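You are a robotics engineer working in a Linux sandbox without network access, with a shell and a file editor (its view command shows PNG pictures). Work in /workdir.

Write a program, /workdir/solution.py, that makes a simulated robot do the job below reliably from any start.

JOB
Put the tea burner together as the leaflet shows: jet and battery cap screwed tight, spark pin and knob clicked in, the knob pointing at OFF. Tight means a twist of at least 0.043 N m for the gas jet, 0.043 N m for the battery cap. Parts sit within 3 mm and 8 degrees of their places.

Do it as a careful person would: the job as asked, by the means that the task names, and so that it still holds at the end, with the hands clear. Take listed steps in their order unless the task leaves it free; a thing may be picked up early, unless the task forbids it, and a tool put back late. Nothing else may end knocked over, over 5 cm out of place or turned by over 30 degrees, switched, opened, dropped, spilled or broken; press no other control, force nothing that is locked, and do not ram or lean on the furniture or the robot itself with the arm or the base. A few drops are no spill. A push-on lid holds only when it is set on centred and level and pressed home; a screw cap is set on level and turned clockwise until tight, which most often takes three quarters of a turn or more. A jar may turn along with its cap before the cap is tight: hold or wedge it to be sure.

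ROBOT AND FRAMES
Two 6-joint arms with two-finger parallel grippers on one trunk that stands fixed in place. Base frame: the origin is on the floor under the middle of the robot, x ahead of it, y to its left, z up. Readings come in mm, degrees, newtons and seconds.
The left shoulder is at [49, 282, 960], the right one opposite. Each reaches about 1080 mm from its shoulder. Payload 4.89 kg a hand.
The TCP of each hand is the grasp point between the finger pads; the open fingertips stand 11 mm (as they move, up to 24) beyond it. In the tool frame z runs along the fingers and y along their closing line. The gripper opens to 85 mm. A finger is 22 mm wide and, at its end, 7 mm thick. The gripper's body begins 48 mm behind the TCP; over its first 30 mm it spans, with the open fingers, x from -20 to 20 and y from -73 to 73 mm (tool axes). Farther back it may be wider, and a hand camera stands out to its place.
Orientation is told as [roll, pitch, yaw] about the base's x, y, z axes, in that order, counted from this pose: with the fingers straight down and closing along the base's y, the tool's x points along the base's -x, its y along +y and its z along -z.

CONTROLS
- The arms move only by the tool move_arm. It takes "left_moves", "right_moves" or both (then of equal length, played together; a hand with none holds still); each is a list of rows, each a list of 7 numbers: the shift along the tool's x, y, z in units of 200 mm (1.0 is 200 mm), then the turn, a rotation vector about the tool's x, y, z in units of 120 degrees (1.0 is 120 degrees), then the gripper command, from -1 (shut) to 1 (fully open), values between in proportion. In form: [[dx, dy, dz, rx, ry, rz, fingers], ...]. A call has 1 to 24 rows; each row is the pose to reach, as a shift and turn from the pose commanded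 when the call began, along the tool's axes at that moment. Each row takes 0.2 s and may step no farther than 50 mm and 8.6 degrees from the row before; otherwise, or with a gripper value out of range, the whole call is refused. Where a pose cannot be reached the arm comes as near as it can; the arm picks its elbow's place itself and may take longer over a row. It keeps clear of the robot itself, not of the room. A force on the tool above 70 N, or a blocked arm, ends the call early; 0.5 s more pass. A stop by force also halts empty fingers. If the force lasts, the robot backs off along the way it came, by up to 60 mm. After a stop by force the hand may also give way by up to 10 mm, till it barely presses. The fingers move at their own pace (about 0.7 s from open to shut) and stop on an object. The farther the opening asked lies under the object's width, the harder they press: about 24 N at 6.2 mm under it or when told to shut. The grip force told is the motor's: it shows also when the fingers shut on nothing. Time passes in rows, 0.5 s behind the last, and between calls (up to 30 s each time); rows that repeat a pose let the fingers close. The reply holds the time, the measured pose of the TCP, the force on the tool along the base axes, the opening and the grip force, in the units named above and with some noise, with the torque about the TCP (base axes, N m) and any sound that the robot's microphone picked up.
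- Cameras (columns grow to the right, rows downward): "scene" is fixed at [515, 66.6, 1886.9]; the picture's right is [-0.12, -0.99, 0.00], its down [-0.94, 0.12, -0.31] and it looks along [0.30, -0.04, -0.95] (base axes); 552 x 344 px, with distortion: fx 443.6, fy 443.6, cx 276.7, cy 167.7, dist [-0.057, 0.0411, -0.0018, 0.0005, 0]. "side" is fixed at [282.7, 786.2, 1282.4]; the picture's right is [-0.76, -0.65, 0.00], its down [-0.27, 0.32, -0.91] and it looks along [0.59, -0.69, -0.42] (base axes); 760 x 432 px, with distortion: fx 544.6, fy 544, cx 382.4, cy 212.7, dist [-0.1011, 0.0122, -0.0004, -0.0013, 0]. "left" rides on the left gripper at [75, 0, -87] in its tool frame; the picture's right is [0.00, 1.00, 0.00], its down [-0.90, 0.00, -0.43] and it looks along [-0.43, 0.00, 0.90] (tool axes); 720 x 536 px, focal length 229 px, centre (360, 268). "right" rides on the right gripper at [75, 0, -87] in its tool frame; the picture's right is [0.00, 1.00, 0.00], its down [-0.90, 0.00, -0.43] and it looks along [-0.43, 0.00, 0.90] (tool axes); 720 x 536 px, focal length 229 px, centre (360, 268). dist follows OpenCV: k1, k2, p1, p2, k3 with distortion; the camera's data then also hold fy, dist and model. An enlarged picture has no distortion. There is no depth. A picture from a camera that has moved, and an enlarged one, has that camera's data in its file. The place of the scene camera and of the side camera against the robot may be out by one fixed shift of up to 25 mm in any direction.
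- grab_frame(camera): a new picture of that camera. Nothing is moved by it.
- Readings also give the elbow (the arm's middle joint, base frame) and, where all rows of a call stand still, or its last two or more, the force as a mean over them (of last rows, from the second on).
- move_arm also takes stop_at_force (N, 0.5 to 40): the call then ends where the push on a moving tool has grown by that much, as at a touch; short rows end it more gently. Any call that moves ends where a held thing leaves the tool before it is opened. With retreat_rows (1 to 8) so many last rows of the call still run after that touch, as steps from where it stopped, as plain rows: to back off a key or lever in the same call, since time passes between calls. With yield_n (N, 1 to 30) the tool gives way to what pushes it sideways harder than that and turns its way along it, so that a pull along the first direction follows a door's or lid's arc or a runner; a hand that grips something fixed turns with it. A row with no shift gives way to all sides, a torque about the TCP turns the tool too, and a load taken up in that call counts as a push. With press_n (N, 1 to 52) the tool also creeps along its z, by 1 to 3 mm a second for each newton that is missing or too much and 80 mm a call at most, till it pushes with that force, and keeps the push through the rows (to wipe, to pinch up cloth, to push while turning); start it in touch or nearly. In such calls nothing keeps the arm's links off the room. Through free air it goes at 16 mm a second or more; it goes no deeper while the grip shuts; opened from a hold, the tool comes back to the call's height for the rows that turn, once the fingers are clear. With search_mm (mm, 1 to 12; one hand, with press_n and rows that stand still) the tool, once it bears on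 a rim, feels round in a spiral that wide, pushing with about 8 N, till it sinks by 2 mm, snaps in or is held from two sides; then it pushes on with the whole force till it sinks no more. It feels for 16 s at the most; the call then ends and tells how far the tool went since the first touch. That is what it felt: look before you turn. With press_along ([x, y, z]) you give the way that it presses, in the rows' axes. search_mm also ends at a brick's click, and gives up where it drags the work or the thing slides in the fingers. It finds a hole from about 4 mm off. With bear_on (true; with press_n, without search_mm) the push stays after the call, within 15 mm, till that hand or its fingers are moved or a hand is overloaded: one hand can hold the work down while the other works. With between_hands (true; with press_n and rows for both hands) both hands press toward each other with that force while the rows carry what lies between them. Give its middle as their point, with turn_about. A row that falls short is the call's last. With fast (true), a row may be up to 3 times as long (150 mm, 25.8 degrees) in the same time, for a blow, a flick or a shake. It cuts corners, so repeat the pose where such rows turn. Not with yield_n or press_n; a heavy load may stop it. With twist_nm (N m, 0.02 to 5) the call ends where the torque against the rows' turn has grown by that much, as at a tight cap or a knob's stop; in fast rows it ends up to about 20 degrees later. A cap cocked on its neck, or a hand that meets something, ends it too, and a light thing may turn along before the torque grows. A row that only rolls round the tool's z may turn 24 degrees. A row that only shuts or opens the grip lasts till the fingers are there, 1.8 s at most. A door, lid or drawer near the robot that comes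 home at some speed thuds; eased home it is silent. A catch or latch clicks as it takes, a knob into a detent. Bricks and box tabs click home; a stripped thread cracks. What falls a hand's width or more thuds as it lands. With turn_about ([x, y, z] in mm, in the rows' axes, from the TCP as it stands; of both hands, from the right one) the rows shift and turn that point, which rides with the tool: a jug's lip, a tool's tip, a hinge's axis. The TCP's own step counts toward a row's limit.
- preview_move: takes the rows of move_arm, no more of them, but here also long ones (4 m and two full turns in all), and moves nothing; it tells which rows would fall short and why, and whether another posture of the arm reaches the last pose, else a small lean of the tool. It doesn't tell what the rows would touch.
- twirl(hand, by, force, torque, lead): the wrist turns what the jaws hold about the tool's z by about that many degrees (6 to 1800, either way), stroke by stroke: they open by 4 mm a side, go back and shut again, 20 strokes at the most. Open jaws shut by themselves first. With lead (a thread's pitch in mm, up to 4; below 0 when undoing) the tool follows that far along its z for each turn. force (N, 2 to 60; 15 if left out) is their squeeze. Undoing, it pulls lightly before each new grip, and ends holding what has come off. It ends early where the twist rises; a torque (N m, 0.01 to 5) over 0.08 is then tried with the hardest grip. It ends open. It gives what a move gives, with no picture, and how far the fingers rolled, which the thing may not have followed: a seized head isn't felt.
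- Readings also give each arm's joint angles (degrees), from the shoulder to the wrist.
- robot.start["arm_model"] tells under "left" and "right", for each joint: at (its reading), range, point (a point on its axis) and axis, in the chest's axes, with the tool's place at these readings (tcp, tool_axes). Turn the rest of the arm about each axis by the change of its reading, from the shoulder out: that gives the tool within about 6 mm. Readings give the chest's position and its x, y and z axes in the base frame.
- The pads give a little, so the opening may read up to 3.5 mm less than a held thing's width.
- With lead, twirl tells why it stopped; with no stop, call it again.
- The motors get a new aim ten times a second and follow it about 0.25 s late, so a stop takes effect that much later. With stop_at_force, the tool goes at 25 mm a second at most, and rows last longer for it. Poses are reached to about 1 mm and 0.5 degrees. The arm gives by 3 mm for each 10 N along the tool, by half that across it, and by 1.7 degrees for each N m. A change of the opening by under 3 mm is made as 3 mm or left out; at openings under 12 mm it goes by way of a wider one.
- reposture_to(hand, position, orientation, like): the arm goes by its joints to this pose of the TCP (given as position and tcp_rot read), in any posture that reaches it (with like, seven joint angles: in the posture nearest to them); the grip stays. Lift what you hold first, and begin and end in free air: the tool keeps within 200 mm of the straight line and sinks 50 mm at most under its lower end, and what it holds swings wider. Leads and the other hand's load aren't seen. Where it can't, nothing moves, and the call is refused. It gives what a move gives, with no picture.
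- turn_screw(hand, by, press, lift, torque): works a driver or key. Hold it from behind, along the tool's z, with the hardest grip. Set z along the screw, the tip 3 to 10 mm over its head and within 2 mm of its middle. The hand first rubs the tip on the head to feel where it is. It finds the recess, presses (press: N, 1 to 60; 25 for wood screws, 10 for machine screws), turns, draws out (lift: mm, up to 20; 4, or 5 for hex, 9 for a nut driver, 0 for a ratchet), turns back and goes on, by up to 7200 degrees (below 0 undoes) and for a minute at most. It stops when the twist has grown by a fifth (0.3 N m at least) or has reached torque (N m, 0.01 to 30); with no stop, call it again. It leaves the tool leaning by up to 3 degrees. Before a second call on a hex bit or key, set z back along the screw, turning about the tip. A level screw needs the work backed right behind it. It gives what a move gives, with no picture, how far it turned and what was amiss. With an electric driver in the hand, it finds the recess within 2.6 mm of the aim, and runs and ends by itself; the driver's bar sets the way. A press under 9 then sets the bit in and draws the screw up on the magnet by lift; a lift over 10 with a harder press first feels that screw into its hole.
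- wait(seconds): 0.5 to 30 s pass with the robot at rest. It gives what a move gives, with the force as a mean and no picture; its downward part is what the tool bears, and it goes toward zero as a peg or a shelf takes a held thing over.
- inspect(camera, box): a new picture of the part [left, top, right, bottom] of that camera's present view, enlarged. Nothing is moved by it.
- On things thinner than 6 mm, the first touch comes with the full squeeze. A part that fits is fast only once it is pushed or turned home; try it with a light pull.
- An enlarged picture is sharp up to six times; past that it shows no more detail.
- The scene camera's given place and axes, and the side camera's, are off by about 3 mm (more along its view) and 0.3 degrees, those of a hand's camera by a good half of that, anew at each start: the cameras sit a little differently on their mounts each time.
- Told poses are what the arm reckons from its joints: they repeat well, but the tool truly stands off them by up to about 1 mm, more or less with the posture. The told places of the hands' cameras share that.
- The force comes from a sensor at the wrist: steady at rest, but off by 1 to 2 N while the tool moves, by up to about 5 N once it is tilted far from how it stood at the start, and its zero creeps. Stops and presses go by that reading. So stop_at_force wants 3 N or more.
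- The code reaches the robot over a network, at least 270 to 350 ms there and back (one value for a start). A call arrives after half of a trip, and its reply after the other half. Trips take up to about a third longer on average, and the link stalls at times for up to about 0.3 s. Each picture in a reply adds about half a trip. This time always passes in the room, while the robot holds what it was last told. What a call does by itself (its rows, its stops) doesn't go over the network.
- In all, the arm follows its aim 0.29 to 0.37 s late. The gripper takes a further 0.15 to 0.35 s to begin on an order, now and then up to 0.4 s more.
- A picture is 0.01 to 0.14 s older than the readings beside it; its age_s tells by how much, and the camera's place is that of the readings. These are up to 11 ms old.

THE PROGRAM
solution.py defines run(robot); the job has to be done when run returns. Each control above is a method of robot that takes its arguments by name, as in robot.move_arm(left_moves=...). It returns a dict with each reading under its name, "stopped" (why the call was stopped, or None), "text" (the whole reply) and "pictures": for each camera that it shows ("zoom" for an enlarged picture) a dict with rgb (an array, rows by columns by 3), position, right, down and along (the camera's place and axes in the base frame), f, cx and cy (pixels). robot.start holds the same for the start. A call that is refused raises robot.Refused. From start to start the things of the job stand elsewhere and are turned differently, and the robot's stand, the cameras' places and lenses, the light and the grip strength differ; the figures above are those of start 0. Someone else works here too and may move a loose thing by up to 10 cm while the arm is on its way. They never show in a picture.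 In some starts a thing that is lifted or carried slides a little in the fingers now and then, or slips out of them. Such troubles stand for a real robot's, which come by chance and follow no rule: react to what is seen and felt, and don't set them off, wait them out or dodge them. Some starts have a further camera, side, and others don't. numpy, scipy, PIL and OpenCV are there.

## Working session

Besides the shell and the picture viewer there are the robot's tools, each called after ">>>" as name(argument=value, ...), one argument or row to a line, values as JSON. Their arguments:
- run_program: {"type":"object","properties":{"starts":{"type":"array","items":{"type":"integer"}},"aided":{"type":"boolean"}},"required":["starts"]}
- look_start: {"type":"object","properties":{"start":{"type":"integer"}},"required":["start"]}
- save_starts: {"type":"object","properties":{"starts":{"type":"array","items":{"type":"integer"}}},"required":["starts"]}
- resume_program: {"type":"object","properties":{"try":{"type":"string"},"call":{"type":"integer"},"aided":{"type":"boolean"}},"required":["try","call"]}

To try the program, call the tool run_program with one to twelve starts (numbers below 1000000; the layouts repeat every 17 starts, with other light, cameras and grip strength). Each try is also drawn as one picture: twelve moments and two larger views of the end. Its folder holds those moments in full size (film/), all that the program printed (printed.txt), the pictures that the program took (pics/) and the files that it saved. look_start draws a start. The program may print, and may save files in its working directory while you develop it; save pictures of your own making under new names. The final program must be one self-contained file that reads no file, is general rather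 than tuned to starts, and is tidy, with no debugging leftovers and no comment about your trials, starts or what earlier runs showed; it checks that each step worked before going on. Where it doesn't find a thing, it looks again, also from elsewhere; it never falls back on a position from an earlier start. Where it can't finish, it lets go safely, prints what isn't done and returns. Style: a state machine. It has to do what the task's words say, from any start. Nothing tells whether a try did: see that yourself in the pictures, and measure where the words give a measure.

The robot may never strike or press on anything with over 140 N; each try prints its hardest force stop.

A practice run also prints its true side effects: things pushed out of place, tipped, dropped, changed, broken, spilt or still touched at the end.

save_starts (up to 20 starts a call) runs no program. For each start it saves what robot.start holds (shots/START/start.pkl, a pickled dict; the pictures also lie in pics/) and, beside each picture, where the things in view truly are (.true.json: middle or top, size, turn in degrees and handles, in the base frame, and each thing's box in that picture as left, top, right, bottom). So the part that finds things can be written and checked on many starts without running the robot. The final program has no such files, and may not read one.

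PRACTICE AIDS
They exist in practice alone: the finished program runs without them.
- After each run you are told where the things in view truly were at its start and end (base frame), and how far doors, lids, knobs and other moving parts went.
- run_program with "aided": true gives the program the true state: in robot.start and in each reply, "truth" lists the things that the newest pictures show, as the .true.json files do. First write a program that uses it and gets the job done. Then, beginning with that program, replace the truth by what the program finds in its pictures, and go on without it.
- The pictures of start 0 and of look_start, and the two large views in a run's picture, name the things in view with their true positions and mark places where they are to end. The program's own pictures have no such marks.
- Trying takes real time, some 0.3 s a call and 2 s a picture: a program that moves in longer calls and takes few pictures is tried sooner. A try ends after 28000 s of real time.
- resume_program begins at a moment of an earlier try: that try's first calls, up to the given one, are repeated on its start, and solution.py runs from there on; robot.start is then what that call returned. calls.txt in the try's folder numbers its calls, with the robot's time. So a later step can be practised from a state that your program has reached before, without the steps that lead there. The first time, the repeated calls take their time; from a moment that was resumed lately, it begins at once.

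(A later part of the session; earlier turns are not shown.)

```bash
cd /workdir/dev; ls; wc -l p*.py; python lg.py 042_start242 50 110 | cut -c1-260 | head -150
```

```text
__pycache__
aid.py
build.sh
c1.py
ck.py
core.py
dbg.py
dr.py
dv.py
e1.py
e2.py
e3.py
e4.py
e5.py
ed.py
fake.py
final.py
final.sh
hb.py
kin0.py
lg.py
lib0.py
m1.py
m2.py
m3.py
m4.py
meas.py
mk.sh
mont.py
mr.sh
old
p1_geometry.py
p2_shapes.py
p3_parts.py
p4_vision.py
p5_arm.py
p6_plan.py
p7_survey.py
p8_hunt.py
p9_job.py
resume.py
s1.py
s2.py
s3.py
s4.py
sv.py
sv2.py
sv3.py
sv4.py
t1.py
t10.py
t11.py
t12.py
t13.py
t14.py
t15.py
t16.py
t17.py
t18.py
t19.py
t2.py
t20.py
t3.py
t4.py
t5.py
t6.py
t7.py
t8.py
t9.py
u1.py
u10.py
u11.py
u12.py
u13.py
u14.py
u2.py
u3.py
u4.py
u5.py
u6.py
u7.py
u8.py
u9.py
vs.py
vw.py
x1.py
x10.py
x11.py
x12.py
x2.py
x3.py
x4.py
x5.py
x6.py
x7.py
x8.py
x9.py
    93 p1_geometry.py
   146 p2_shapes.py
    60 p3_parts.py
   151 p4_vision.py
   271 p5_arm.py
   307 p6_plan.py
   230 p7_survey.py
   150 p8_hunt.py
   582 p9_job.py
  1990 total
51 STROKE True angle 120.82 turned 1080.82 height -0.88
52 STROKE True angle 121.80 turned 1081.80 height -0.88
52 TIGHT gas jet True 1081.80 -0.88
55 CHECK gas jet [898.5 -75.0 823.4 y -123.0 t 1.4] 0.82 moved [-0.1 0.1 0.7] turn [0.9 1.1 1.5]
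56 PLAN drip ring 10.40 right final w 4.80 20.80 pick [922.2 -475.9 773.6 y -130.6 t 145.9] spare 10 roll -53 place [960.6 -101.3 843.6 y 66.5 t 145.9] spare 13 roll 115
58 SEEN drip ring [974.0 -521.0 739.8 y 159.7 t 0.0] 0.70 moved [0.3 -1.7 0.0] turn [0.0 0.0 -0.4]
63 HELD drip ring [900.2 -73.3 828.6 y -3.9 t 4.0] 0.18 moved [0.5 1.4 -0.6] turn [-3.7 0.3 -1.2]
63 SLID drip ring [902.6 -70.7 825.0 y -1.8 t 2.9] 0.70 moved [2.9 4.0 -4.2] turn [-1.5 -2.3 0.9]
64 WIDE body [898.8 -74.8 740.4 y -2.6 t 0.0] 0.55 moved [0.2 0.2 0.6] turn [0.0 0.0 0.1]
64 MATE body [898.7 -75.0 740.0 y -2.6 t 0.0] 0.73 moved [-0.1 -0.2 0.3] turn [0.0 0.0 -0.0]
66 LOWERED True height 6.11 off [-0.1 -0.6]
67 > r 3 {press_n: 8 search_mm: 4 } [957.8 -102.4 842.5] [-15.6 33.1 -119.2] F [0.5 0.6 0.6] T [0.09 0.05 0.0] w 2.90 28.50 went: [-1.5 5.4 -7.5] | stopped in row 3 : it sank and bears again or is held from two sides; the commanded pose is now the measured one
67 SEARCHED height -0.68 off [-0.5 7.5]
70 CHECK drip ring [897.2 -69.1 810.5 y -2.6 t 2.7] 0.73 moved [-1.5 5.9 0.7] turn [-2.7 -0.3 0.0]
70 SETBACK drip ring it was not seen in its place -> search
72 WIDE body [898.9 -74.5 740.7 y -2.5 t 0.0] 0.52 moved [0.2 0.5 0.9] turn [0.0 0.0 0.2]
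75 MADE OUT drip ring [899.9 -69.4 811.5 y -9.1 t 2.7] 0.47 moved [1.1 5.6 1.7] turn [-2.6 -0.7 -6.5]
76 PLAN drip ring 0.90 right final w 4.80 20.80 pick [888.9 -133.8 850.1 y 170.9 t 173.4] spare 56 roll 17 place [896.0 -141.2 841.6 y 177.5 t 171.0] spare 49 roll 9
78 SEEN drip ring [897.2 -71.5 815.4 y -7.7 t 2.7] 0.34 moved [-2.6 -2.1 -0.0] turn [-0.0 0.1 1.3]
78 SETBACK drip ring it was not where it had been -> survey
82 SURVEY body [899.0 -75.0] gas jet [899.0 -74.0] pan support [960.0 337.0] drip ring [898.0 -70.0] block [770.0 169.0] burner cup [956.0 -364.0] flame ring [744.0 -330.0] burner cap [854.0 -264.0] knob collar [714.0 -418.0] gas knob [1067.0 152.0] battery ca
82 LEAD drip ring [898.2 -67.3 835.5 y -118.0 t 178.9]
85 WIDE body [897.3 -74.5 740.0 y -2.5 t 0.0] 0.61 moved [-1.6 -0.0 0.3] turn [0.0 0.0 -0.1]
88 MADE OUT drip ring [897.7 -69.0 811.2 y -9.5 t 2.7] 0.66 moved [-0.5 -1.7 -24.3] turn [79.4 -161.0 5.0]
89 PLAN drip ring 0.90 right final w 4.80 20.80 pick [886.6 -133.3 850.5 y 170.5 t 173.6] spare 56 roll 18 place [894.3 -141.2 841.6 y 177.5 t 171.0] spare 51 roll 9
91 SEEN drip ring [896.7 -72.6 815.6 y -6.6 t 2.7] 0.36 moved [-1.0 -3.6 -0.0] turn [0.0 0.1 2.9]
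95 HELD drip ring [896.5 -74.9 831.6 y -2.1 t 1.6] 0.28 moved [-0.4 -0.5 0.2] turn [0.3 -1.4 0.7]
96 WIDE body [898.6 -75.1 741.0 y -2.5 t 0.0] 0.57 moved [1.3 -0.6 1.2] turn [0.0 0.0 0.0]
96 MATE body [898.7 -75.1 740.9 y -2.5 t 0.0] 0.76 moved [0.1 -0.1 1.1] turn [0.0 0.0 0.0]
98 LOWERED True height 3.08 off [-0.4 0.2]
99 > r 3 {press_n: 8 search_mm: 4 } [895.4 -143.4 845.2] [9.4 0.9 -0.1] F [1.1 1.4 0.5] T [-0.08 -0.19 -0.12] w 5.20 31.40 went: [-1.2 -2.2 0.8] | stopped in row 3 : it sank and bears again or is held from two sides; the commanded pose is now the measured one
99 SEARCHED height 4.02 off [-4.0 -1.8]
99 SETBACK drip ring it did not go down to its seat -> carry
101 HELD drip ring [898.4 -74.8 830.6 y -2.3 t 1.3] 0.21 moved [0.4 0.1 0.1] turn [0.0 -1.6 -0.2]
101 SETBACK drip ring it could not be made out in the fingers -> put_down
102 PLAN drip ring 2.30 right VIA w 4.80 20.80 pick [889.4 -136.7 850.9 y 172.6 t 173.9] spare 46 roll 15 place [843.2 -563.9 772.1 y 164.3 t 171.3] spare 126 roll -7
103 SETBACK drip ring it slipped out of the fingers -> let_go
109 SURVEY body [860.0 -456.0] gas jet [860.0 -456.0] pan support [960.0 338.0] trivet [768.0 327.0] block [770.0 170.0] gas knob [1066.0 153.0] battery cap [927.0 155.0] battery [746.0 80.0] spark pin [766.0 142.0] burner cap [721.0 -496.0]
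109 LEAD drip ring [879.7 -453.2 825.7 y 133.6 t 20.6]
```

```bash
cd /workdir/dev; python lg.py 042_start242 56 106 -v | cut -c1-300 | head -150
```

```text
56 preview every row is in reach
56 PLAN drip ring 10.40 right final w 4.80 20.80 pick [922.2 -475.9 773.6 y -130.6 t 145.9] spare 10 roll -53 place [960.6 -101.3 843.6 y 66.5 t 145.9] spare 13 roll 115
57 > r 8 {fast: True} [923.2 -476.1 804.3] [-10.6 32.4 49.7] F [-1.2 0.6 0.5] T [-0.09 -0.19 0.09] w 21.10 0.00
58 SEEN drip ring [974.0 -521.0 739.8 y 159.7 t 0.0] 0.70 moved [0.3 -1.7 0.0] turn [0.0 0.0 -0.4]
59 > r 1 {stop_at_force: 8} [922.7 -477.2 773.4] [-10.7 32.4 49.1] F [-0.7 0.3 1.4] T [0.02 -0.16 0.05] w 21.10 0.10
60 > r 1  [922.8 -477.2 773.9] [-11.0 32.9 49.0] F [0.1 0.5 1.9] T [-0.2 -0.08 0.04] w 2.90 28.80
61 > r 24  [961.2 -100.6 878.3] [-10.6 32.2 -113.6] F [0.0 0.7 -2.0] T [0.03 -0.05 0.0] w 2.90 28.80
62 > r 3  [961.7 -100.8 863.5] [-10.5 32.3 -113.4] F [-0.4 1.1 -2.7] T [0.06 -0.11 -0.04] w 2.90 28.50
63 HELD drip ring [900.2 -73.3 828.6 y -3.9 t 4.0] 0.18 moved [0.5 1.4 -0.6] turn [-3.7 0.3 -1.2]
63 SLID drip ring [902.6 -70.7 825.0 y -1.8 t 2.9] 0.70 moved [2.9 4.0 -4.2] turn [-1.5 -2.3 0.9]
64 WIDE body [898.8 -74.8 740.4 y -2.6 t 0.0] 0.55 moved [0.2 0.2 0.6] turn [0.0 0.0 0.1]
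64 MATE body [898.7 -75.0 740.0 y -2.6 t 0.0] 0.73 moved [-0.1 -0.2 0.3] turn [0.0 0.0 -0.0]
65 > r 1  [958.8 -107.5 859.9] [-13.7 32.9 -115.8] F [0.2 0.7 -2.0] T [0.06 -0.03 0.0] w 2.90 28.80
66 > r 14 {stop_at_force: 5} [958.8 -107.7 851.0] [-13.9 33.1 -116.0] F [-0.3 1.2 -1.4] T [0.0 -0.05 -0.01] w 2.90 28.60 stopped in row 7 : touchs line as far along as the tool got
66 LOWERED True height 6.11 off [-0.1 -0.6]
67 > r 3 {press_n: 8 search_mm: 4 } [957.8 -102.4 842.5] [-15.6 33.1 -119.2] F [0.5 0.6 0.6] T [0.09 0.05 0.0] w 2.90 28.50 went: [-1.5 5.4 -7.5] | stopped in row 3 : it sank and bears again or is held from two sides; the commanded pose is now the measured one
67 SEARCHED height -0.68 off [-0.5 7.5]
68 > r 1  [957.5 -102.4 841.7] [-15.6 33.1 -119.2] F [0.2 0.9 -1.1] T [0.06 0.02 0.01] w 20.80 0.00
69 > r 2  [957.7 -102.7 885.6] [-15.6 33.1 -119.3] F [0.2 1.1 -1.6] T [0.07 0.03 0.0] w 20.80 0.10
70 CHECK drip ring [897.2 -69.1 810.5 y -2.6 t 2.7] 0.73 moved [-1.5 5.9 0.7] turn [-2.7 -0.3 0.0]
70 SETBACK drip ring it was not seen in its place -> search
71 > r 8 {fast: True} [871.2 -86.8 917.8] [-0.2 -10.0 -26.1] F [-0.7 0.7 0.4] T [-0.13 -0.08 -0.02] w 85.20 0.20
72 WIDE body [898.9 -74.5 740.7 y -2.5 t 0.0] 0.52 moved [0.2 0.5 0.9] turn [0.0 0.0 0.2]
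74 > r 7 {fast: True} [878.7 -83.6 917.4] [0.0 -10.0 53.8] F [-0.2 0.3 -0.4] T [-0.01 -0.02 -0.01] w 85.20 0.00
75 MADE OUT drip ring [899.9 -69.4 811.5 y -9.1 t 2.7] 0.47 moved [1.1 5.6 1.7] turn [-2.6 -0.7 -6.5]
76 preview every row is in reach
76 PLAN drip ring 0.90 right final w 4.80 20.80 pick [888.9 -133.8 850.1 y 170.9 t 173.4] spare 56 roll 17 place [896.0 -141.2 841.6 y 177.5 t 171.0] spare 49 roll 9
77 > r 6 {fast: True} [888.6 -132.4 879.7] [6.9 -1.3 -9.1] F [-0.3 0.3 -0.1] T [-0.04 -0.04 0.0] w 21.10 0.10
78 SEEN drip ring [897.2 -71.5 815.4 y -7.7 t 2.7] 0.34 moved [-2.6 -2.1 -0.0] turn [-0.0 0.1 1.3]
78 SETBACK drip ring it was not where it had been -> survey
79 > r 6 {fast: True} [781.4 -249.7 1165.1] [-0.1 -9.8 0.0] F [-0.9 0.6 0.5] T [-0.11 -0.1 -0.01] w 85.20 0.00
80 > l 9 {fast: True} [779.6 248.9 1163.4] [0.4 -9.7 -0.2] F [-0.3 0.4 0.4] T [-0.07 -0.04 -0.02] w 85.20 0.00
82 body [0.36 0.25 0.12]
82 pan support [0.33 0.33]
82 drip ring [0.36 0.01 0.01 0.0]
82 trivet [0.28 0.28]
82 block [0.35 0.2 0.02 0.0]
82 burner cup [0.37 0.27 0.01 0.01]
82 flame ring [0.7 0.57]
82 burner cap [0.54 0.46 0.08 0.06]
82 knob collar [0.58 0.47]
82 gas knob [0.42 0.29 0.18]
82 battery cap [0.51 0.37]
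82 battery [0.23 0.2]
82 spark pin [0.58 0.46 0.11 0.1 0.01]
82 trivet [0.28 0.28]
82 battery [0.23 0.2]
82 SURVEY body [899.0 -75.0] gas jet [899.0 -74.0] pan support [960.0 337.0] drip ring [898.0 -70.0] block [770.0 169.0] burner cup [956.0 -364.0] flame ring [744.0 -330.0] burner cap [854.0 -264.0] knob collar [714.0 -418.0] gas knob [1067.0 152.0] battery cap [924.0 154.0] spark pin [768.0 142.0] 
82 LEAD drip ring [898.2 -67.3 835.5 y -118.0 t 178.9]
83 > l 9 {fast: True} [420.0 599.0 996.8] [-0.4 -0.1 30.0] F [0.5 -0.5 0.1] T [0.08 0.05 -0.02] w 85.20 0.10
84 > r 6 {fast: True} [865.8 -80.7 927.0] [-0.2 -9.8 -25.4] F [-0.9 -0.5 -0.2] T [0.04 -0.13 0.01] w 85.20 0.00
85 WIDE body [897.3 -74.5 740.0 y -2.5 t 0.0] 0.61 moved [-1.6 -0.0 0.3] turn [0.0 0.0 -0.1]
87 > r 7 {fast: True} [875.8 -77.7 928.0] [-0.1 -10.0 54.1] F [-0.7 0.2 0.3] T [-0.03 -0.08 -0.02] w 85.20 0.10
88 MADE OUT drip ring [897.7 -69.0 811.2 y -9.5 t 2.7] 0.66 moved [-0.5 -1.7 -24.3] turn [79.4 -161.0 5.0]
89 preview every row is in reach
89 PLAN drip ring 0.90 right final w 4.80 20.80 pick [886.6 -133.3 850.5 y 170.5 t 173.6] spare 56 roll 18 place [894.3 -141.2 841.6 y 177.5 t 171.0] spare 51 roll 9
90 > r 6 {fast: True} [886.6 -133.3 880.3] [6.3 -0.7 -9.4] F [-0.2 1.2 0.6] T [-0.16 -0.02 -0.01] w 20.80 0.00
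91 SEEN drip ring [896.7 -72.6 815.6 y -6.6 t 2.7] 0.36 moved [-1.0 -3.6 -0.0] turn [0.0 0.1 2.9]
92 > r 1 {stop_at_force: 8} [889.2 -136.9 850.9] [6.4 -0.2 -6.6] F [-0.4 1.0 0.0] T [-0.14 -0.06 0.0] w 20.80 0.10
93 > r 1  [889.0 -136.6 850.8] [6.5 -0.2 -6.6] F [-0.7 1.3 0.2] T [-0.09 -0.05 0.04] w 4.80 32.10
94 > r 6  [893.6 -141.2 863.4] [9.1 -0.1 -2.8] F [-0.6 0.9 -2.1] T [-0.13 -0.09 -0.01] w 4.80 31.50
95 HELD drip ring [896.5 -74.9 831.6 y -2.1 t 1.6] 0.28 moved [-0.4 -0.5 0.2] turn [0.3 -1.4 0.7]
96 WIDE body [898.6 -75.1 741.0 y -2.5 t 0.0] 0.57 moved [1.3 -0.6 1.2] turn [0.0 0.0 0.0]
96 MATE body [898.7 -75.1 740.9 y -2.5 t 0.0] 0.76 moved [0.1 -0.1 1.1] turn [0.0 0.0 0.0]
97 > r 1  [896.7 -141.0 856.2] [8.8 1.8 -2.8] F [-1.0 0.5 0.5] T [-0.1 -0.15 0.01] w 4.80 31.80
98 > r 14 {stop_at_force: 5} [896.5 -141.3 844.6] [9.1 1.6 -2.6] F [-0.3 0.5 0.5] T [-0.02 -0.07 0.02] w 5.20 31.90 stopped in row 10 : touchs line as far along as the tool got
98 LOWERED True height 3.08 off [-0.4 0.2]
99 > r 3 {press_n: 8 search_mm: 4 } [895.4 -143.4 845.2] [9.4 0.9 -0.1] F [1.1 1.4 0.5] T [-0.08 -0.19 -0.12] w 5.20 31.40 went: [-1.2 -2.2 0.8] | stopped in row 3 : it sank and bears again or is held from two sides; the commanded pose is now the measured one
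99 SEARCHED height 4.02 off [-4.0 -1.8]
99 SETBACK drip ring it did not go down to its seat -> carry
100 > r 6  [896.0 -140.9 863.0] [8.5 1.7 -2.9] F [-0.9 0.8 -1.2] T [-0.15 -0.13 0.0] w 4.80 31.60
101 HELD drip ring [898.4 -74.8 830.6 y -2.3 t 1.3] 0.21 moved [0.4 0.1 0.1] turn [0.0 -1.6 -0.2]
101 SETBACK drip ring it could not be made out in the fingers -> put_down
102 preview every row is in reach
102 PLAN drip ring 2.30 right VIA w 4.80 20.80 pick [889.4 -136.7 850.9 y 172.6 t 173.9] spare 46 roll 15 place [843.2 -563.9 772.1 y 164.3 t 171.3] spare 126 roll -7
103 > r 14  [852.2 -536.5 841.6] [12.1 0.5 -15.2] F [-0.8 -0.2 12.5] T [-0.22 0.19 0.04] w 0.00 27.10 stops so far: 1 the hardest at 76 N | stopped in row 14 : the force on the tool passed its limit at 76 N (the readings are from after the stop); the commanded pose is now the measured one
103 SETBACK drip ring it slipped out of the fingers -> let_go
104 > r 1  [851.2 -537.0 840.7] [11.4 0.8 -15.2] F [-0.7 -0.1 2.8] T [-0.04 -0.02 -0.01] w 20.80 0.10 stops so far: 1 the hardest at 76 N
105 > r 2  [850.6 -535.1 882.0] [10.9 0.9 -15.2] F [0.8 0.9 -0.6] T [-0.07 0.11 0.01] w 20.80 0.10 stops so far: 1 the hardest at 76 N
106 > r 7 {fast: True} [781.6 -245.0 1158.2] [-0.8 -9.4 0.3] F [-0.9 0.4 0.3] T [-0.07 -0.11 0.01] w 85.20 0.00 stops so far: 1 the hardest at 76 N
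```

```bash
cd /workdir/dev; cat p9_job.py
```

```text
# ---------------------------------------------------------------- the job

USUAL_TABLE = 740.0
LOOKOUTS = ((780, 250), (780, 130), (780, 390), (700, 250))
GLIMPSED = 0.25
TWIST = 0.1
NUDGE = 36.0
PATIENCE = 12


class Job:
    """The state machine. Each state does one thing, checks it, and returns the next state."""

    def __init__(self, robot):
        self.readings = Readings(robot)
        self.hands = [Hand(self.readings, name) for name in ('left', 'right')]
        self.table, self.table_felt = USUAL_TABLE, False
        self.poses, self.ground, self.colours = {}, None, {}
        self.todo, self.done = list(PARTS), []
        self.block_shift = np.zeros(3)
        self.move = self.held = None
        self.begin_step()

    def begin_step(self):
        self.setbacks, self.bumps, self.dead_ends, self.misses = [], [], [], 0
        self.lost_at, self.placed = None, False

    # What is known

    @property
    def part(self):
        return self.move.part

    @property
    def hand(self):
        return self.move.hand

    def clouds(self, *without):
        return [moved(pose, SHAPES[name].points) for name, pose in self.poses.items() if name not in without]

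    def relief(self, *without):
        return Relief(self.table, self.clouds(*without) + ([self.ground.clutter] if self.ground else []), self.bumps)

    def clues(self, hand, view, near):
        known = {name: pose for name, pose in self.poses.items() if name != self.todo[0]}
        return Clues(view, self.colours[hand.name], self.ground, known, near)

    def neighbours(self, name, reach):
        """The loose things within reach of a thing, the nearest first."""
        room = Relief(self.table, [moved(self.poses[name], SHAPES[name].points)]).room
        gaps = {other: room(moved(pose, SHAPES[other].points[::7])).min()
                for other, pose in self.poses.items() if other not in (name, 'body', *self.done)}
        return sorted((other for other in gaps if gaps[other] < reach), key=gaps.get)

    def update(self, name, pose):
        """Notes a thing's pose; the fitted parts go along with the body."""
        for fitted in self.done if name == 'body' else ():
            self.poses[fitted] = pose @ inv(self.poses['body']) @ self.poses[fitted]
        self.poses[name] = pose

    def track(self, name, view, reach, in_front=NO_POINTS):
        """Corrects the place of the body or a fitted part by a picture. Returns whether it was seen."""
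        before, focus = self.poses[name], self.seat(PARTS[self.todo[0]])
        view = view.toward(focus, self.clouds(name) + [in_front])
        turning = {} if name in PARTS and PARTS[name].symmetry == ROUND else {'c': reach / 5}
        motions = motions_of(x=reach, y=reach, **turning, z=0.3)
        fits = [fit_shape([view], SHAPES[name], before, motions, search, focus[:3, 3]) for search in (2, 3)]
        pose, score = max(fits, key=lambda fit: fit[1])
        debug.fitted(view, 'mate' if reach < 5 else 'wide', name, pose, score, before) #DBG
        if score > GLIMPSED:
            self.update(name, raised(pose, (before - pose)[2, 3]))
        return score > GLIMPSED

    def seat(self, part):
        """Where a part belongs, going by where its mate is."""
        seat = self.poses['body'] @ part.seat
        if part.mate != 'body':
            seat[:2, 3] = self.poses[part.mate][:2, 3]
        return seat

    def seated(self, part, pose):
        """Whether a part in this pose is in its place."""
        error = inv(self.seat(part)) @ pose
        off = moved(error, part.shape.middle) - part.shape.middle
        askew = wrap(heading(error[:3, 0]), 360 / len(part.symmetry)) if part.keyed else 0.0
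        return norm(off[:2]) < 3 and abs(off[2]) < 3 and tilt_of(error) < 8 and abs(askew) < 8

    def by_seat(self, part, place):
        return norm(place[:2] - self.seat(part)[:2, 3]) < 50

    def lead(self, part, survey):
        """Where to look closer for a lost part; the second guess at one lost over its seat is that it fell in."""
        if len(self.dead_ends) == 1 and self.by_seat(part, self.lost_at):
            return self.seat(part)
        zones = [(self.lost_at, 90 + 25 * self.misses, 60000)]
        zones += [(survey.poses[part.name][:3, 3], 15, 5000)] if part.name in survey.poses else []
        near = np.append(self.lost_at[:2], self.table + 30)
        clues = [self.clues(hand, chart.view, near) for hand, chart in zip(self.hands, survey.charts)]
        return hunt(clues, part.shape, self.relief(part.name), zones, self.dead_ends[-2:])[0]

    def bare_spots(self, near, count, part=None):
        """Places on the table with room for a part or else for the shut fingers, each with its cost."""
        spots = self.ground.spots
        if part:
            room = self.relief(part.name).room(spots) - breadth(part.shape.at(part.rest)) / 2
        else:
            room = self.relief().room(spots) - 2 * PAD
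        costs = np.linalg.norm(spots - near[:2, 3], axis=1) / 250 + np.maximum(70 - room, 0) / 25
        costs[room < 15] = np.inf
        for _ in range(count):
            if np.isfinite(costs).any():
                spot = spots[costs.argmin()]
                yield spot, costs.min()
                costs[np.linalg.norm(spots - spot, axis=1) < 90] = np.inf

    def rests(self, part, near):
        """Poses on the bare table in which a part can be put down, each with its cost."""
        rest = part.rest if tilt_of(near) > 45 else np.eye(4)
        yaws = ROUND if tilt_of(rest) > 45 else range(0, 360 // len(part.symmetry), 15)
        return [(shift(*spot, self.table) @ turn(z=yaw) @ rest, cost)
                for spot, cost in self.bare_spots(near, 6, part) for yaw in yaws]

    def holding(self):
        if self.held is None:
            return False
        return abs(self.hand.opening - self.move.grip.width) < min(5, self.move.grip.width / 2)

    def height(self):
        """How far the held part is over its target."""
        return (self.hand.pose @ self.held - self.move.target)[2, 3]

    def load(self, hand):
        """Points of what a hand carries, in the tool's frame."""
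        if self.held is None or hand is not self.hand:
            return NO_POINTS
        points = self.part.shape.points
        return moved(self.held, points[::len(points) // 600 + 1])

    def park(self, *working):
        """Takes the idle hands well out of the way."""
        for hand in sorted(self.hands, key=lambda hand: -hand.side * hand.pose[1, 3]):
            spot = shift(420, hand.side * 600, self.table + 260) @ turn(z=hand.side * 30) @ FINGERS_DOWN
            if hand not in working and norm((hand.pose - spot)[:3, 3]) > 30:
                hand.travel(spot, self.relief(), opening=WIDE_OPEN)

    def adopt(self, moves):
        """Takes up the first of these moves that the arm can make."""
        for move in moves:
            hand, relief = move.hand, self.relief(move.part.name)
            self.park(hand)
            source, target = move.source @ move.grip.tool, move.target @ move.grip.tool
            fetch = hand.route(hand.pose, source, relief, fast=True) if self.held is None else [hand.pose]
            if hand.can_follow(fetch + hand.route(fetch[-1], target, relief, fast=True)):
                self.move = move
                debug.planned(move) #DBG
                return True
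        return False

    def setback(self, trouble, remedy):
        """The state that deals with a trouble, unless this step has had too many."""
        self.setbacks.append(trouble)
        debug.say('SETBACK', self.todo[0], trouble, '->', remedy.__name__) #DBG
        return remedy if len(self.setbacks) <= PATIENCE else self.give_up

    def try_again(self, trouble):
        """Offers the held part to its seat anew: as before, then turned otherwise, then with another grip."""
        tries = self.setbacks.count(trouble)
        if tries:
            self.bumps.append(self.move.target @ inv(self.held))
        return self.setback(trouble, (self.carry, self.aim, self.put_down)[tries % 3])

    # Finding things

    def survey(self):
        """Looks over the whole table with both hands' cameras; after a miss, from elsewhere."""
        x, y = LOOKOUTS[self.misses % len(LOOKOUTS)]
        for hand in sorted(self.hands, key=lambda hand: hand.side * hand.pose[1, 3]):
            lookout = shift(x, hand.side * y, self.table + 425) @ turn(y=-10) @ FINGERS_DOWN
            hand.travel(lookout, self.relief(), self.load(hand), None if len(self.load(hand)) else WIDE_OPEN)
        if self.held is not None and not self.holding():
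            return self.setback('it slipped out of the fingers', self.let_go)
        views = []
        for hand in self.hands:
            middle = hand.pose[1, 3]
            views.append(hand.look(lattice(585, 1210, middle - 330, middle + 330, self.table, self.table, 700), 0))
            views[-1].fingers = np.vstack([views[-1].fingers, moved(hand.pose, self.load(hand))])
        survey, part = Survey(views, self.table, self.poses), PARTS[self.todo[0]]
        survey.find(['body'])
        if 'body' not in survey.poses:
            self.misses += 1
            return self.setback('the body was not found', self.survey)
        if 'body' not in self.poses or rows_between(self.poses['body'], survey.poses['body'], 6, 2) > 1:
            self.update('body', survey.poses['body'])
        for name in self.done:
            survey.accept(name, self.poses[name])
        loose = [name for name in ('block', *self.todo) if self.held is None or name != self.part.name]
        survey.find(loose)
        debug.surveyed(views, survey) #DBG
        self.poses.update({name: survey.poses[name] for name in loose if name in survey.poses})
        self.colours = {hand.name: chart.colour for hand, chart in zip(self.hands, survey.charts)}
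        if self.ground is None or (self.lost_at is None and set(loose) <= set(survey.poses)):
            self.ground = Ground(survey)
        if self.lost_at is None and self.misses < 2 and not set(loose) <= set(self.poses):
            self.misses += 1
            return self.survey
        if not self.table_felt:
            return self.feel_table
        if self.held is not None:
            return self.aim
        if self.lost_at is not None:
            self.poses[part.name] = self.lead(part, survey)
            debug.say('LEAD', part.name, self.poses[part.name]) #DBG
            return self.search
        if part.name not in self.poses:
            self.misses += 1
            return self.setback('it was not found', self.survey)
        return self.choose

    def search(self):
        """Looks from two sides at where the next part may be, and works out how it lies."""
        part, relief = PARTS[self.todo[0]], self.relief()
        lead, clues = self.poses[part.name], []
        place = moved(lead, part.shape.middle)
        by_seat = self.by_seat(part, place)
        hand = max(self.hands, key=lambda hand: hand.side * place[1])
        self.park(hand)
        for side in (-1, 1):
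            yaw = math.degrees(hand.bearing(place)) + side * (40, 20, 60)[self.misses % 3]
            spot = hand.within_reach(shift(*place) @ turn(z=yaw) @ turn(y=-10) @ FINGERS_DOWN, 70)
            lift = max(relief.overlap(spot, np.vstack([gripper_points(round(WIDE_OPEN), 4), HOUSING]), ROOMY) + 35, 100)
            hand.travel(hand.within_reach(raised(spot, lift)), relief, opening=WIDE_OPEN)
            if by_seat and not clues:
                self.track('body', hand.look(), 8)
            view = hand.look(moved(lead, some(part.shape.points, 500)), 25 + breadth(part.shape) / 8)
            clues.append(self.clues(hand, view, place))
        pose, score = make_out(clues, part, self.relief(part.name), lead, *[self.seat(part)] * by_seat)
        debug.fitted(clues[-1].view, 'made out', part.name, pose, score, lead) #DBG
        fitted = score > GLIMPSED if self.placed else score > part.plain and not part.proud
        if fitted and self.seated(part, pose):
            self.poses[part.name] = self.seat(part)
            return self.next_step
        if score < part.plain:
            del self.poses[part.name]
            self.dead_ends.append(place)
            self.misses += 1
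            return self.setback('it was not found again', self.survey)
        self.poses[part.name] = levelled(part, pose, self.relief(part.name))
        self.lost_at = moved(pose, part.shape.middle)
        return self.choose

    def feel_table(self):
        """Learns the table's height by a light touch on a bare spot; a surprise is checked elsewhere."""
        hand, height = self.hands[1], self.table + tip_reach(SHUT)
        touches = [shift(*spot, height) @ FINGERS_DOWN for spot, _ in self.bare_spots(hand.pose, 8)]
        touches = [touch for touch in touches if hand.posture(raised(touch, 60))[0] > 40]
        touch = touches[self.misses % len(touches)] if touches else None
        self.park(hand)
        if touch is None or hand.travel(raised(touch, 40), self.relief(), opening=SHUT):
            self.misses += 1
            return self.setback('the table could not be felt', self.survey)
        near = raised(touch, 6)
        hand.play(paced([hand.pose, near], 4) + paced([near, raised(touch, -25)], 1.5), stop_at_force=4)
        error = (hand.pose - touch)[2, 3]
        debug.say('TABLE', error, touch) #DBG
        hand.rise(40)
        self.table += error
        self.poses = {name: raised(pose, error) for name, pose in self.poses.items()}
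        self.table_felt = abs(error) < 1.5 + self.misses
        if not self.table_felt:
            self.misses += 1
            return self.setback('the table was not at the height supposed', self.survey)
        return self.choose

    # Taking a part

    def choose(self):
        """Picks the hand and the grip for the next part."""
        part = PARTS[self.todo[0]]
        if part.name not in self.poses:
            return self.survey
        pose, relief = self.poses[part.name], self.relief(part.name)
        if self.adopt(plan_moves(self.hands, part, pose, self.seat(part), relief, self.rests(part, pose))):
            return self.approach
        spots = list(self.bare_spots(pose, 5, part))
        fallen = tilt_of(pose) > 10 and not part.lies
        if fallen and spots and self.adopt(plan_righting(self.hands, part, pose, relief, spots)):
            return self.approach
        return self.make_room

    def make_room(self):
        """Plans to set a neighbour a little aside that keeps the fingers from the next part."""
        part, moves = PARTS[self.todo[0]], []
        pose = self.poses[part.name]
        away = Relief(self.table, [moved(pose, part.shape.points)]).room
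        for name in self.neighbours(part.name, 45):
            other, relief = PARTS.get(name, BLOCK), self.relief(name)
            picks = cheapest(ways_to_take(self.hands, other, self.poses[name], relief), 6)
            in_the_way = any(ways_to_take(self.hands, part, pose, self.relief(part.name, name)))
< truncated lines 299-304 >
...me])[:3, 3]) > 10:
                    cost = 20 * (not in_the_way) - min(away(points).min(), 40) / 4 - min(room, 12) / 3
                    moves += [to_rest(pick, rest, relief, cost) for pick in picks]
        self.misses += 1
        return self.setback('no grip on it is free', self.approach if self.adopt(cheapest(moves, 12)) else self.survey)

    def approach(self):
        """Hovers over the part and takes a close look at it and its neighbours."""
        part, hand, move = self.part, self.hand, self.move
        relief, tool = self.relief(), move.source @ move.grip.tool
        lift = max(relief.overlap(tool, gripper_points(round(move.grip.opening), 4), ROOMY) + 15, 30)
        if hand.travel(hand.within_reach(raised(tool, lift)), relief, opening=move.grip.opening):
            return self.setback('the hand did not get to it', self.survey)
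        view = hand.look(moved(move.source, part.shape.points[::20]), 22)
        pose, score = settle(view, part.name, self.poses[part.name], 9, self.clouds(part.name))
        debug.fitted(view, 'seen', part.name, pose, score, self.poses[part.name]) #DBG
        trouble = 'it was not where it had been'
        second_look = trouble in self.setbacks
        if score < part.plain * (0.75 if second_look else 1.0):
            if second_look and part.name == self.todo[0]:
                self.lost_at = moved(move.source, part.shape.middle)
                self.misses += 1
            return self.setback(trouble, self.survey)
        self.poses[part.name] = pose
        for name in self.neighbours(part.name, 25):
            near, score = settle(view, name, self.poses[name], 6, self.clouds(name), trust_turn=True)
            debug.fitted(view, 'neighbour', name, near, score, self.poses[name]) #DBG
            if score > PARTS.get(name, BLOCK).plain:
                self.poses[name] = near
        planned = move.source
        move.source = min((pose @ turn(z=a) for a in part.symmetry), key=lambda p: norm(turn_of(inv(planned) @ p)))
        change = rows_between(tool, move.source @ move.grip.tool, 1.5, 3)
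        free = np.isfinite(strain(hand, move.source[None] @ move.grip.tool, move.grip, self.relief(part.name))[0])
        if change > 8 or (change > 1 and not free):
            return self.setback('it lay otherwise than it had seemed', self.choose)
        return self.pick

    def pick(self):
        """Grips the part; one that sits on its seat already is first tried with a light pull."""
        part, hand, move = self.part, self.hand, self.move
        tool = move.source @ move.grip.tool
        above = raised(tool, min((hand.pose - tool)[2, 3], 25))
        hand.go(above, tool, stop_at_force=8)
        if norm((hand.pose - tool)[:3, 3]) > 2.5:
            hand.rise(40)
            self.bumps.append(tool)
            return self.setback('something was in the way of the fingers', self.choose)
        hand.set_fingers(SHUT)
        self.held = shift(*(inv(hand.pose) @ tool)[:3, 3] * [1, 0, 1]) @ inv(move.grip.tool)
        if not self.holding():
            return self.setback('the fingers did not close on it', self.let_go)
        del self.poses[part.name]
        if part.name == self.todo[0]:
            self.lost_at, self.placed = None, False
        if part.proud and norm((move.source - self.seat(part))[:3, 3]) < 6 and hand.push(8, 8):
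            move.target, move.final = raised(move.source, (self.seat(part) - move.source)[2, 3]), True
            return self.unscrew if part.pitch else self.click
        return self.carry

    # Putting it in its place

    def as_held(self):
        """The present move, with the grip as it has turned out."""
        return replace(self.move, cost=0.0, grip=replace(self.move.grip, tool=inv(self.held)))

    def aim(self):
        """Chooses anew where to take the held part: to its seat if the present grip allows, else to the table."""
        moves = [to_seat(self.as_held(), self.seat(self.part), self.relief())] if self.part.name == self.todo[0] else []
        return self.carry if self.adopt(cheapest(moves, 1)) else self.put_down

    def put_down(self):
        """Finds a place on the table for the held part."""
        move, relief = self.as_held(), self.relief()
        moves = [to_rest(move, rest, relief, cost) for rest, cost in self.rests(self.part, move.source)]
        if self.part is BLOCK or not self.adopt(cheapest(moves, 12)):
            self.move = replace(move, target=move.source, final=False, tipping=False)
        return self.carry

    def carry(self):
        hand, move = self.hand, self.move
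        over = raised(move.target, self.part.entry + 12 if move.final else 15) @ inv(self.held)
        short = hand.travel(hand.within_reach(over, 2), self.relief(), self.load(hand))
        if not self.holding():
            return self.setback('it slipped out of the fingers', self.let_go)
        if short:
            return self.setback('the hand did not get there with it', self.put_down)
        return self.sight if move.final else self.lower

    def sight(self):
        """Measures the held part and its mate in one picture."""
        part, hand, move = self.part, self.hand, self.move
        expected = hand.pose @ self.held
        outline = part.shape.points[::20]
        surround = np.vstack([outline, circle(30, 0, 10)])
        view = hand.look(np.vstack([moved(expected, outline), moved(move.target, surround)]))
        pinch = moved(hand.pose, [0, 0, tip_reach(move.grip.width) - 5])
        taken = move.source @ move.grip.tool
        level = expected @ inv(move.source) @ turn(z=heading(taken[:3, 1]) - 90)
        close = view.toward(expected)
        firm = motions_of(level, x=1.5, b=3, z=0.5, y=0.4, a=2, c=2)
        sliding = motions_of(hand.pose, x=9, z=9, b=16, y=0.5, a=3, c=3)
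        pose, score = fit_shape([close], part.shape, expected, firm, 2, pinch)
        debug.fitted(view, 'held', part.name, pose, score, expected) #DBG
        slid, better = fit_shape([close], part.shape, expected, sliding, 3, pinch)
        debug.say('   loose', slid, better, (slid - pose)[:3, 3]) #DBG
        if better > score + 0.1:
            pose, score = slid, better
            debug.fitted(view, 'slid', part.name, pose, score, expected) #DBG
        if score < GLIMPSED:
            return self.setback('it could not be made out in the fingers', self.put_down)
        self.held = inv(hand.pose) @ pose
        before, in_front = self.seat(part), moved(pose, part.shape.points)
        if not self.track('body', hand.look(), 8, in_front):
            return self.setback('the body was not where it had been', self.survey)
        if not self.track(part.mate, view, 2, in_front) and part.mate != 'body':
            return self.setback(f'the {part.mate} was not where it had been', self.survey)
        move.target = self.seat(part) @ inv(before) @ move.target
        return self.lower

    def lower(self):
        """Lowers the part till it touches, and feels for the way in if that is too early."""
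        part, hand, move = self.part, self.hand, self.move
        tool = move.target @ inv(self.held)
        entry, proud = (part.entry, part.proud) if move.final else (2, 0)
        over, near = raised(tool, entry + 5), raised(tool, min(entry, 8) + 1)
        self.readings.heard = ''
        hand.go(over)
        touched = hand.play(paced([over, near], 3) + paced([near, raised(tool, -9)], 1.6), stop_at_force=5)
        debug.say('LOWERED', touched, 'height', self.height(), 'off', (hand.pose @ self.held - move.target)[:2, 3]) #DBG
        if not self.holding():
            return self.setback('it slipped out of the fingers', self.let_go)
        if not move.final:
            return self.release
        if self.height() > proud + 1.8:
            hand.feel_round()
            debug.say('SEARCHED height', self.height(), 'off', (hand.pose @ self.held - move.target)[:2, 3]) #DBG
        if not touched or self.height() > proud + 1.8 or norm((hand.pose @ self.held - move.target)[:2, 3]) > 8:
            return self.try_again('it did not go down to its seat')
        return self.screw if part.pitch else self.click if part.proud else self.release

    def click(self):
        """Pushes the part straight down, harder each time, till it snaps in or bears a light pull."""
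        hand = self.hand
        for force in (20, 32):
            hand.push(-self.height() - 0.8 * force - 4, force)
            debug.say('PRESSED height', self.height(), self.readings.heard) #DBG
            if 'snap' in self.readings.heard:
                return self.release
            if self.height() > 3:
                break
        before = self.height()
        if before < 1.5 and hand.push(7, 5) and self.height() < before + 1:
            return self.release
        return self.try_again('it did not click in')

    def wind(self, amount, torque):
        """Turns the held part clockwise, or back for an amount below zero, stroke by stroke.

        Returns how far it went, and whether the twist rose by the torque twice in a row.
        """
        part, hand, move = self.part, self.hand, self.move
        way, start = math.copysign(1, amount), min(self.height(), part.proud)
        axis, home = move.target[:3, 3], move.target @ inv(self.held)
        turned, angle, stopped, tight = 0.0, 0.0, False, False

        def tool(at, done):
            height = np.clip(start - way * (0.7 + part.pitch * done / 360), 0, part.proud + 1)
            return raised(turned_about(home, axis, turn(z=-way * at)), height)

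        angles = np.arange(-360, 361, 5)
        barred = angles[~np.isfinite(strain(hand, np.array([tool(a, 0) for a in angles]), move.grip, self.relief()))]
        first, last = barred[barred < -10].max(initial=-320) + 5, barred[barred > 10].min(initial=320) - 5
        step = 360 / len(part.symmetry)
        debug.say('SWEEP', first, last) #DBG
        while turned < abs(amount) and last - first >= step + 20 and not tight:
            if last - angle < (20 if stopped else 5):
                back = angle - (angle - first) // step * step
                hand.set_fingers(move.grip.opening)
                hand.play([tool(a, turned) for a in (*np.arange(angle, back, -15)[1:], back, back)], fast=True)
                hand.set_fingers(SHUT)
                angle = back
                if abs(hand.opening - move.grip.width) > 3:
                    break
            confirming, goal = stopped, min(last, angle + 20) if stopped else last
            path = np.linspace(angle, goal, math.ceil((goal - angle) / (2 if confirming else 7.5)) + 1)[1:]
            stopped = hand.play([tool(a, turned + a - angle) for a in path], twist_nm=torque)
            reached = last + 15 - (last + 15 + way * (heading(hand.pose[:3, 1]) - heading(home[:3, 1]))) % 360
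            turned, angle, tight = turned + reached - angle, reached, stopped and confirming
            debug.say('STROKE', stopped, 'angle', angle, 'turned', turned, 'height', self.height()) #DBG
        move.target = move.target @ turn(z=-way * angle)
        return turned, tight

    def screw(self):
        """Screws the part on till it is tight, which must not be long before the thread's end."""
        length = 360 * self.part.turns
        turned, tight = self.wind(length + 720, TWIST)
        debug.say('TIGHT', self.part.name, tight, turned, self.height()) #DBG
        if not self.holding():
            return self.setback('it came off its thread', self.let_go)
        if tight and turned > length - 240:
            return self.release
        return self.setback('it sat askew on its thread' if tight else 'it did not come tight', self.unscrew)

    def unscrew(self):
        """Takes the part off its thread for a fresh start."""
        self.wind(-360 * self.part.turns - 90, 5 * TWIST)
        if not self.holding():
            return self.setback('it came off its thread', self.let_go)
        if self.hand.push(8, 8):
            return self.setback('it stuck on its thread', self.unscrew)
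        return self.try_again('it had to be unscrewed')

    def release(self):
        hand, move = self.hand, self.move
        self.poses[self.part.name], self.held, self.placed = move.target, None, move.final
        self.block_shift += (move.target - move.source)[:3, 3] * (self.part is BLOCK)
        hand.set_fingers(move.grip.opening)
        hand.rise(45)
        if move.tipping:
            self.lost_at = move.target[:3, 3]
        if move.final:
            return self.check
        return self.setback('it had to be gripped anew', self.search if move.tipping else self.choose)

    def check(self):
        """Looks whether the part sits in its place; in doubt, it is looked at from two more sides."""
        part, hand, move = self.part, self.hand, self.move
        view = hand.look(moved(move.target, part.shape.points[::20]), 15).toward(move.target, self.clouds(part.name))
        turning = {} if part.symmetry == ROUND else {'c': 30 if part.pitch else 8}
        motions = motions_of(x=4, y=4, **turning, z=2, a=3, b=3)
        pose, score = fit_shape([view], part.shape, move.target, motions, 2 + len(turning))
        debug.fitted(view, 'check', part.name, pose, score, move.target) #DBG
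        borne, seen = painted(view, paint_maps(view, self.colours[hand.name]), part.shape, pose)
        if score > part.plain and borne > PAINTED * seen and self.seated(part, pose):
            return self.next_step
        self.lost_at = move.target[:3, 3]
        return self.setback('it was not seen in its place', self.search)

    def next_step(self):
        self.done.append(self.todo.pop(0))
        self.begin_step()
        return self.choose if self.todo else self.finish

    # Troubles, and the end

    def let_go(self):
        """Opens a hand that has lost its part, and backs off to look again."""
        if self.part.name == self.todo[0]:
            self.lost_at = moved(self.hand.pose @ self.held, self.part.shape.middle)
        self.held = None
        self.hand.set_fingers(self.move.grip.opening)
        self.hand.rise(45)
        return self.survey

    def give_up(self):
        """Sets down what is held: on the bare table if that works, else where it is."""
        if self.holding():
            fast = self.move.final and self.height() < self.part.entry and self.hand.push(8, 8)
            if not fast and len(self.setbacks) == PATIENCE + 1:
                return self.put_down
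            self.hand.push(self.table - self.hand.pose[2, 3], 4)
            self.let_go()
        return self.finish

    def finish(self):
        if self.todo:
            print(f'Stopped at the {self.todo[0]}: {self.setbacks[PATIENCE]}. Not done: {", ".join(self.todo)}.')
        else:
            print('The tea burner is put together.')
        self.park()
        debug.verdict(self) #DBG


def run(robot):
    job = Job(robot)
    state = job.survey
    while state:
        debug.entered(job, state) #DBG
        state = state()
```

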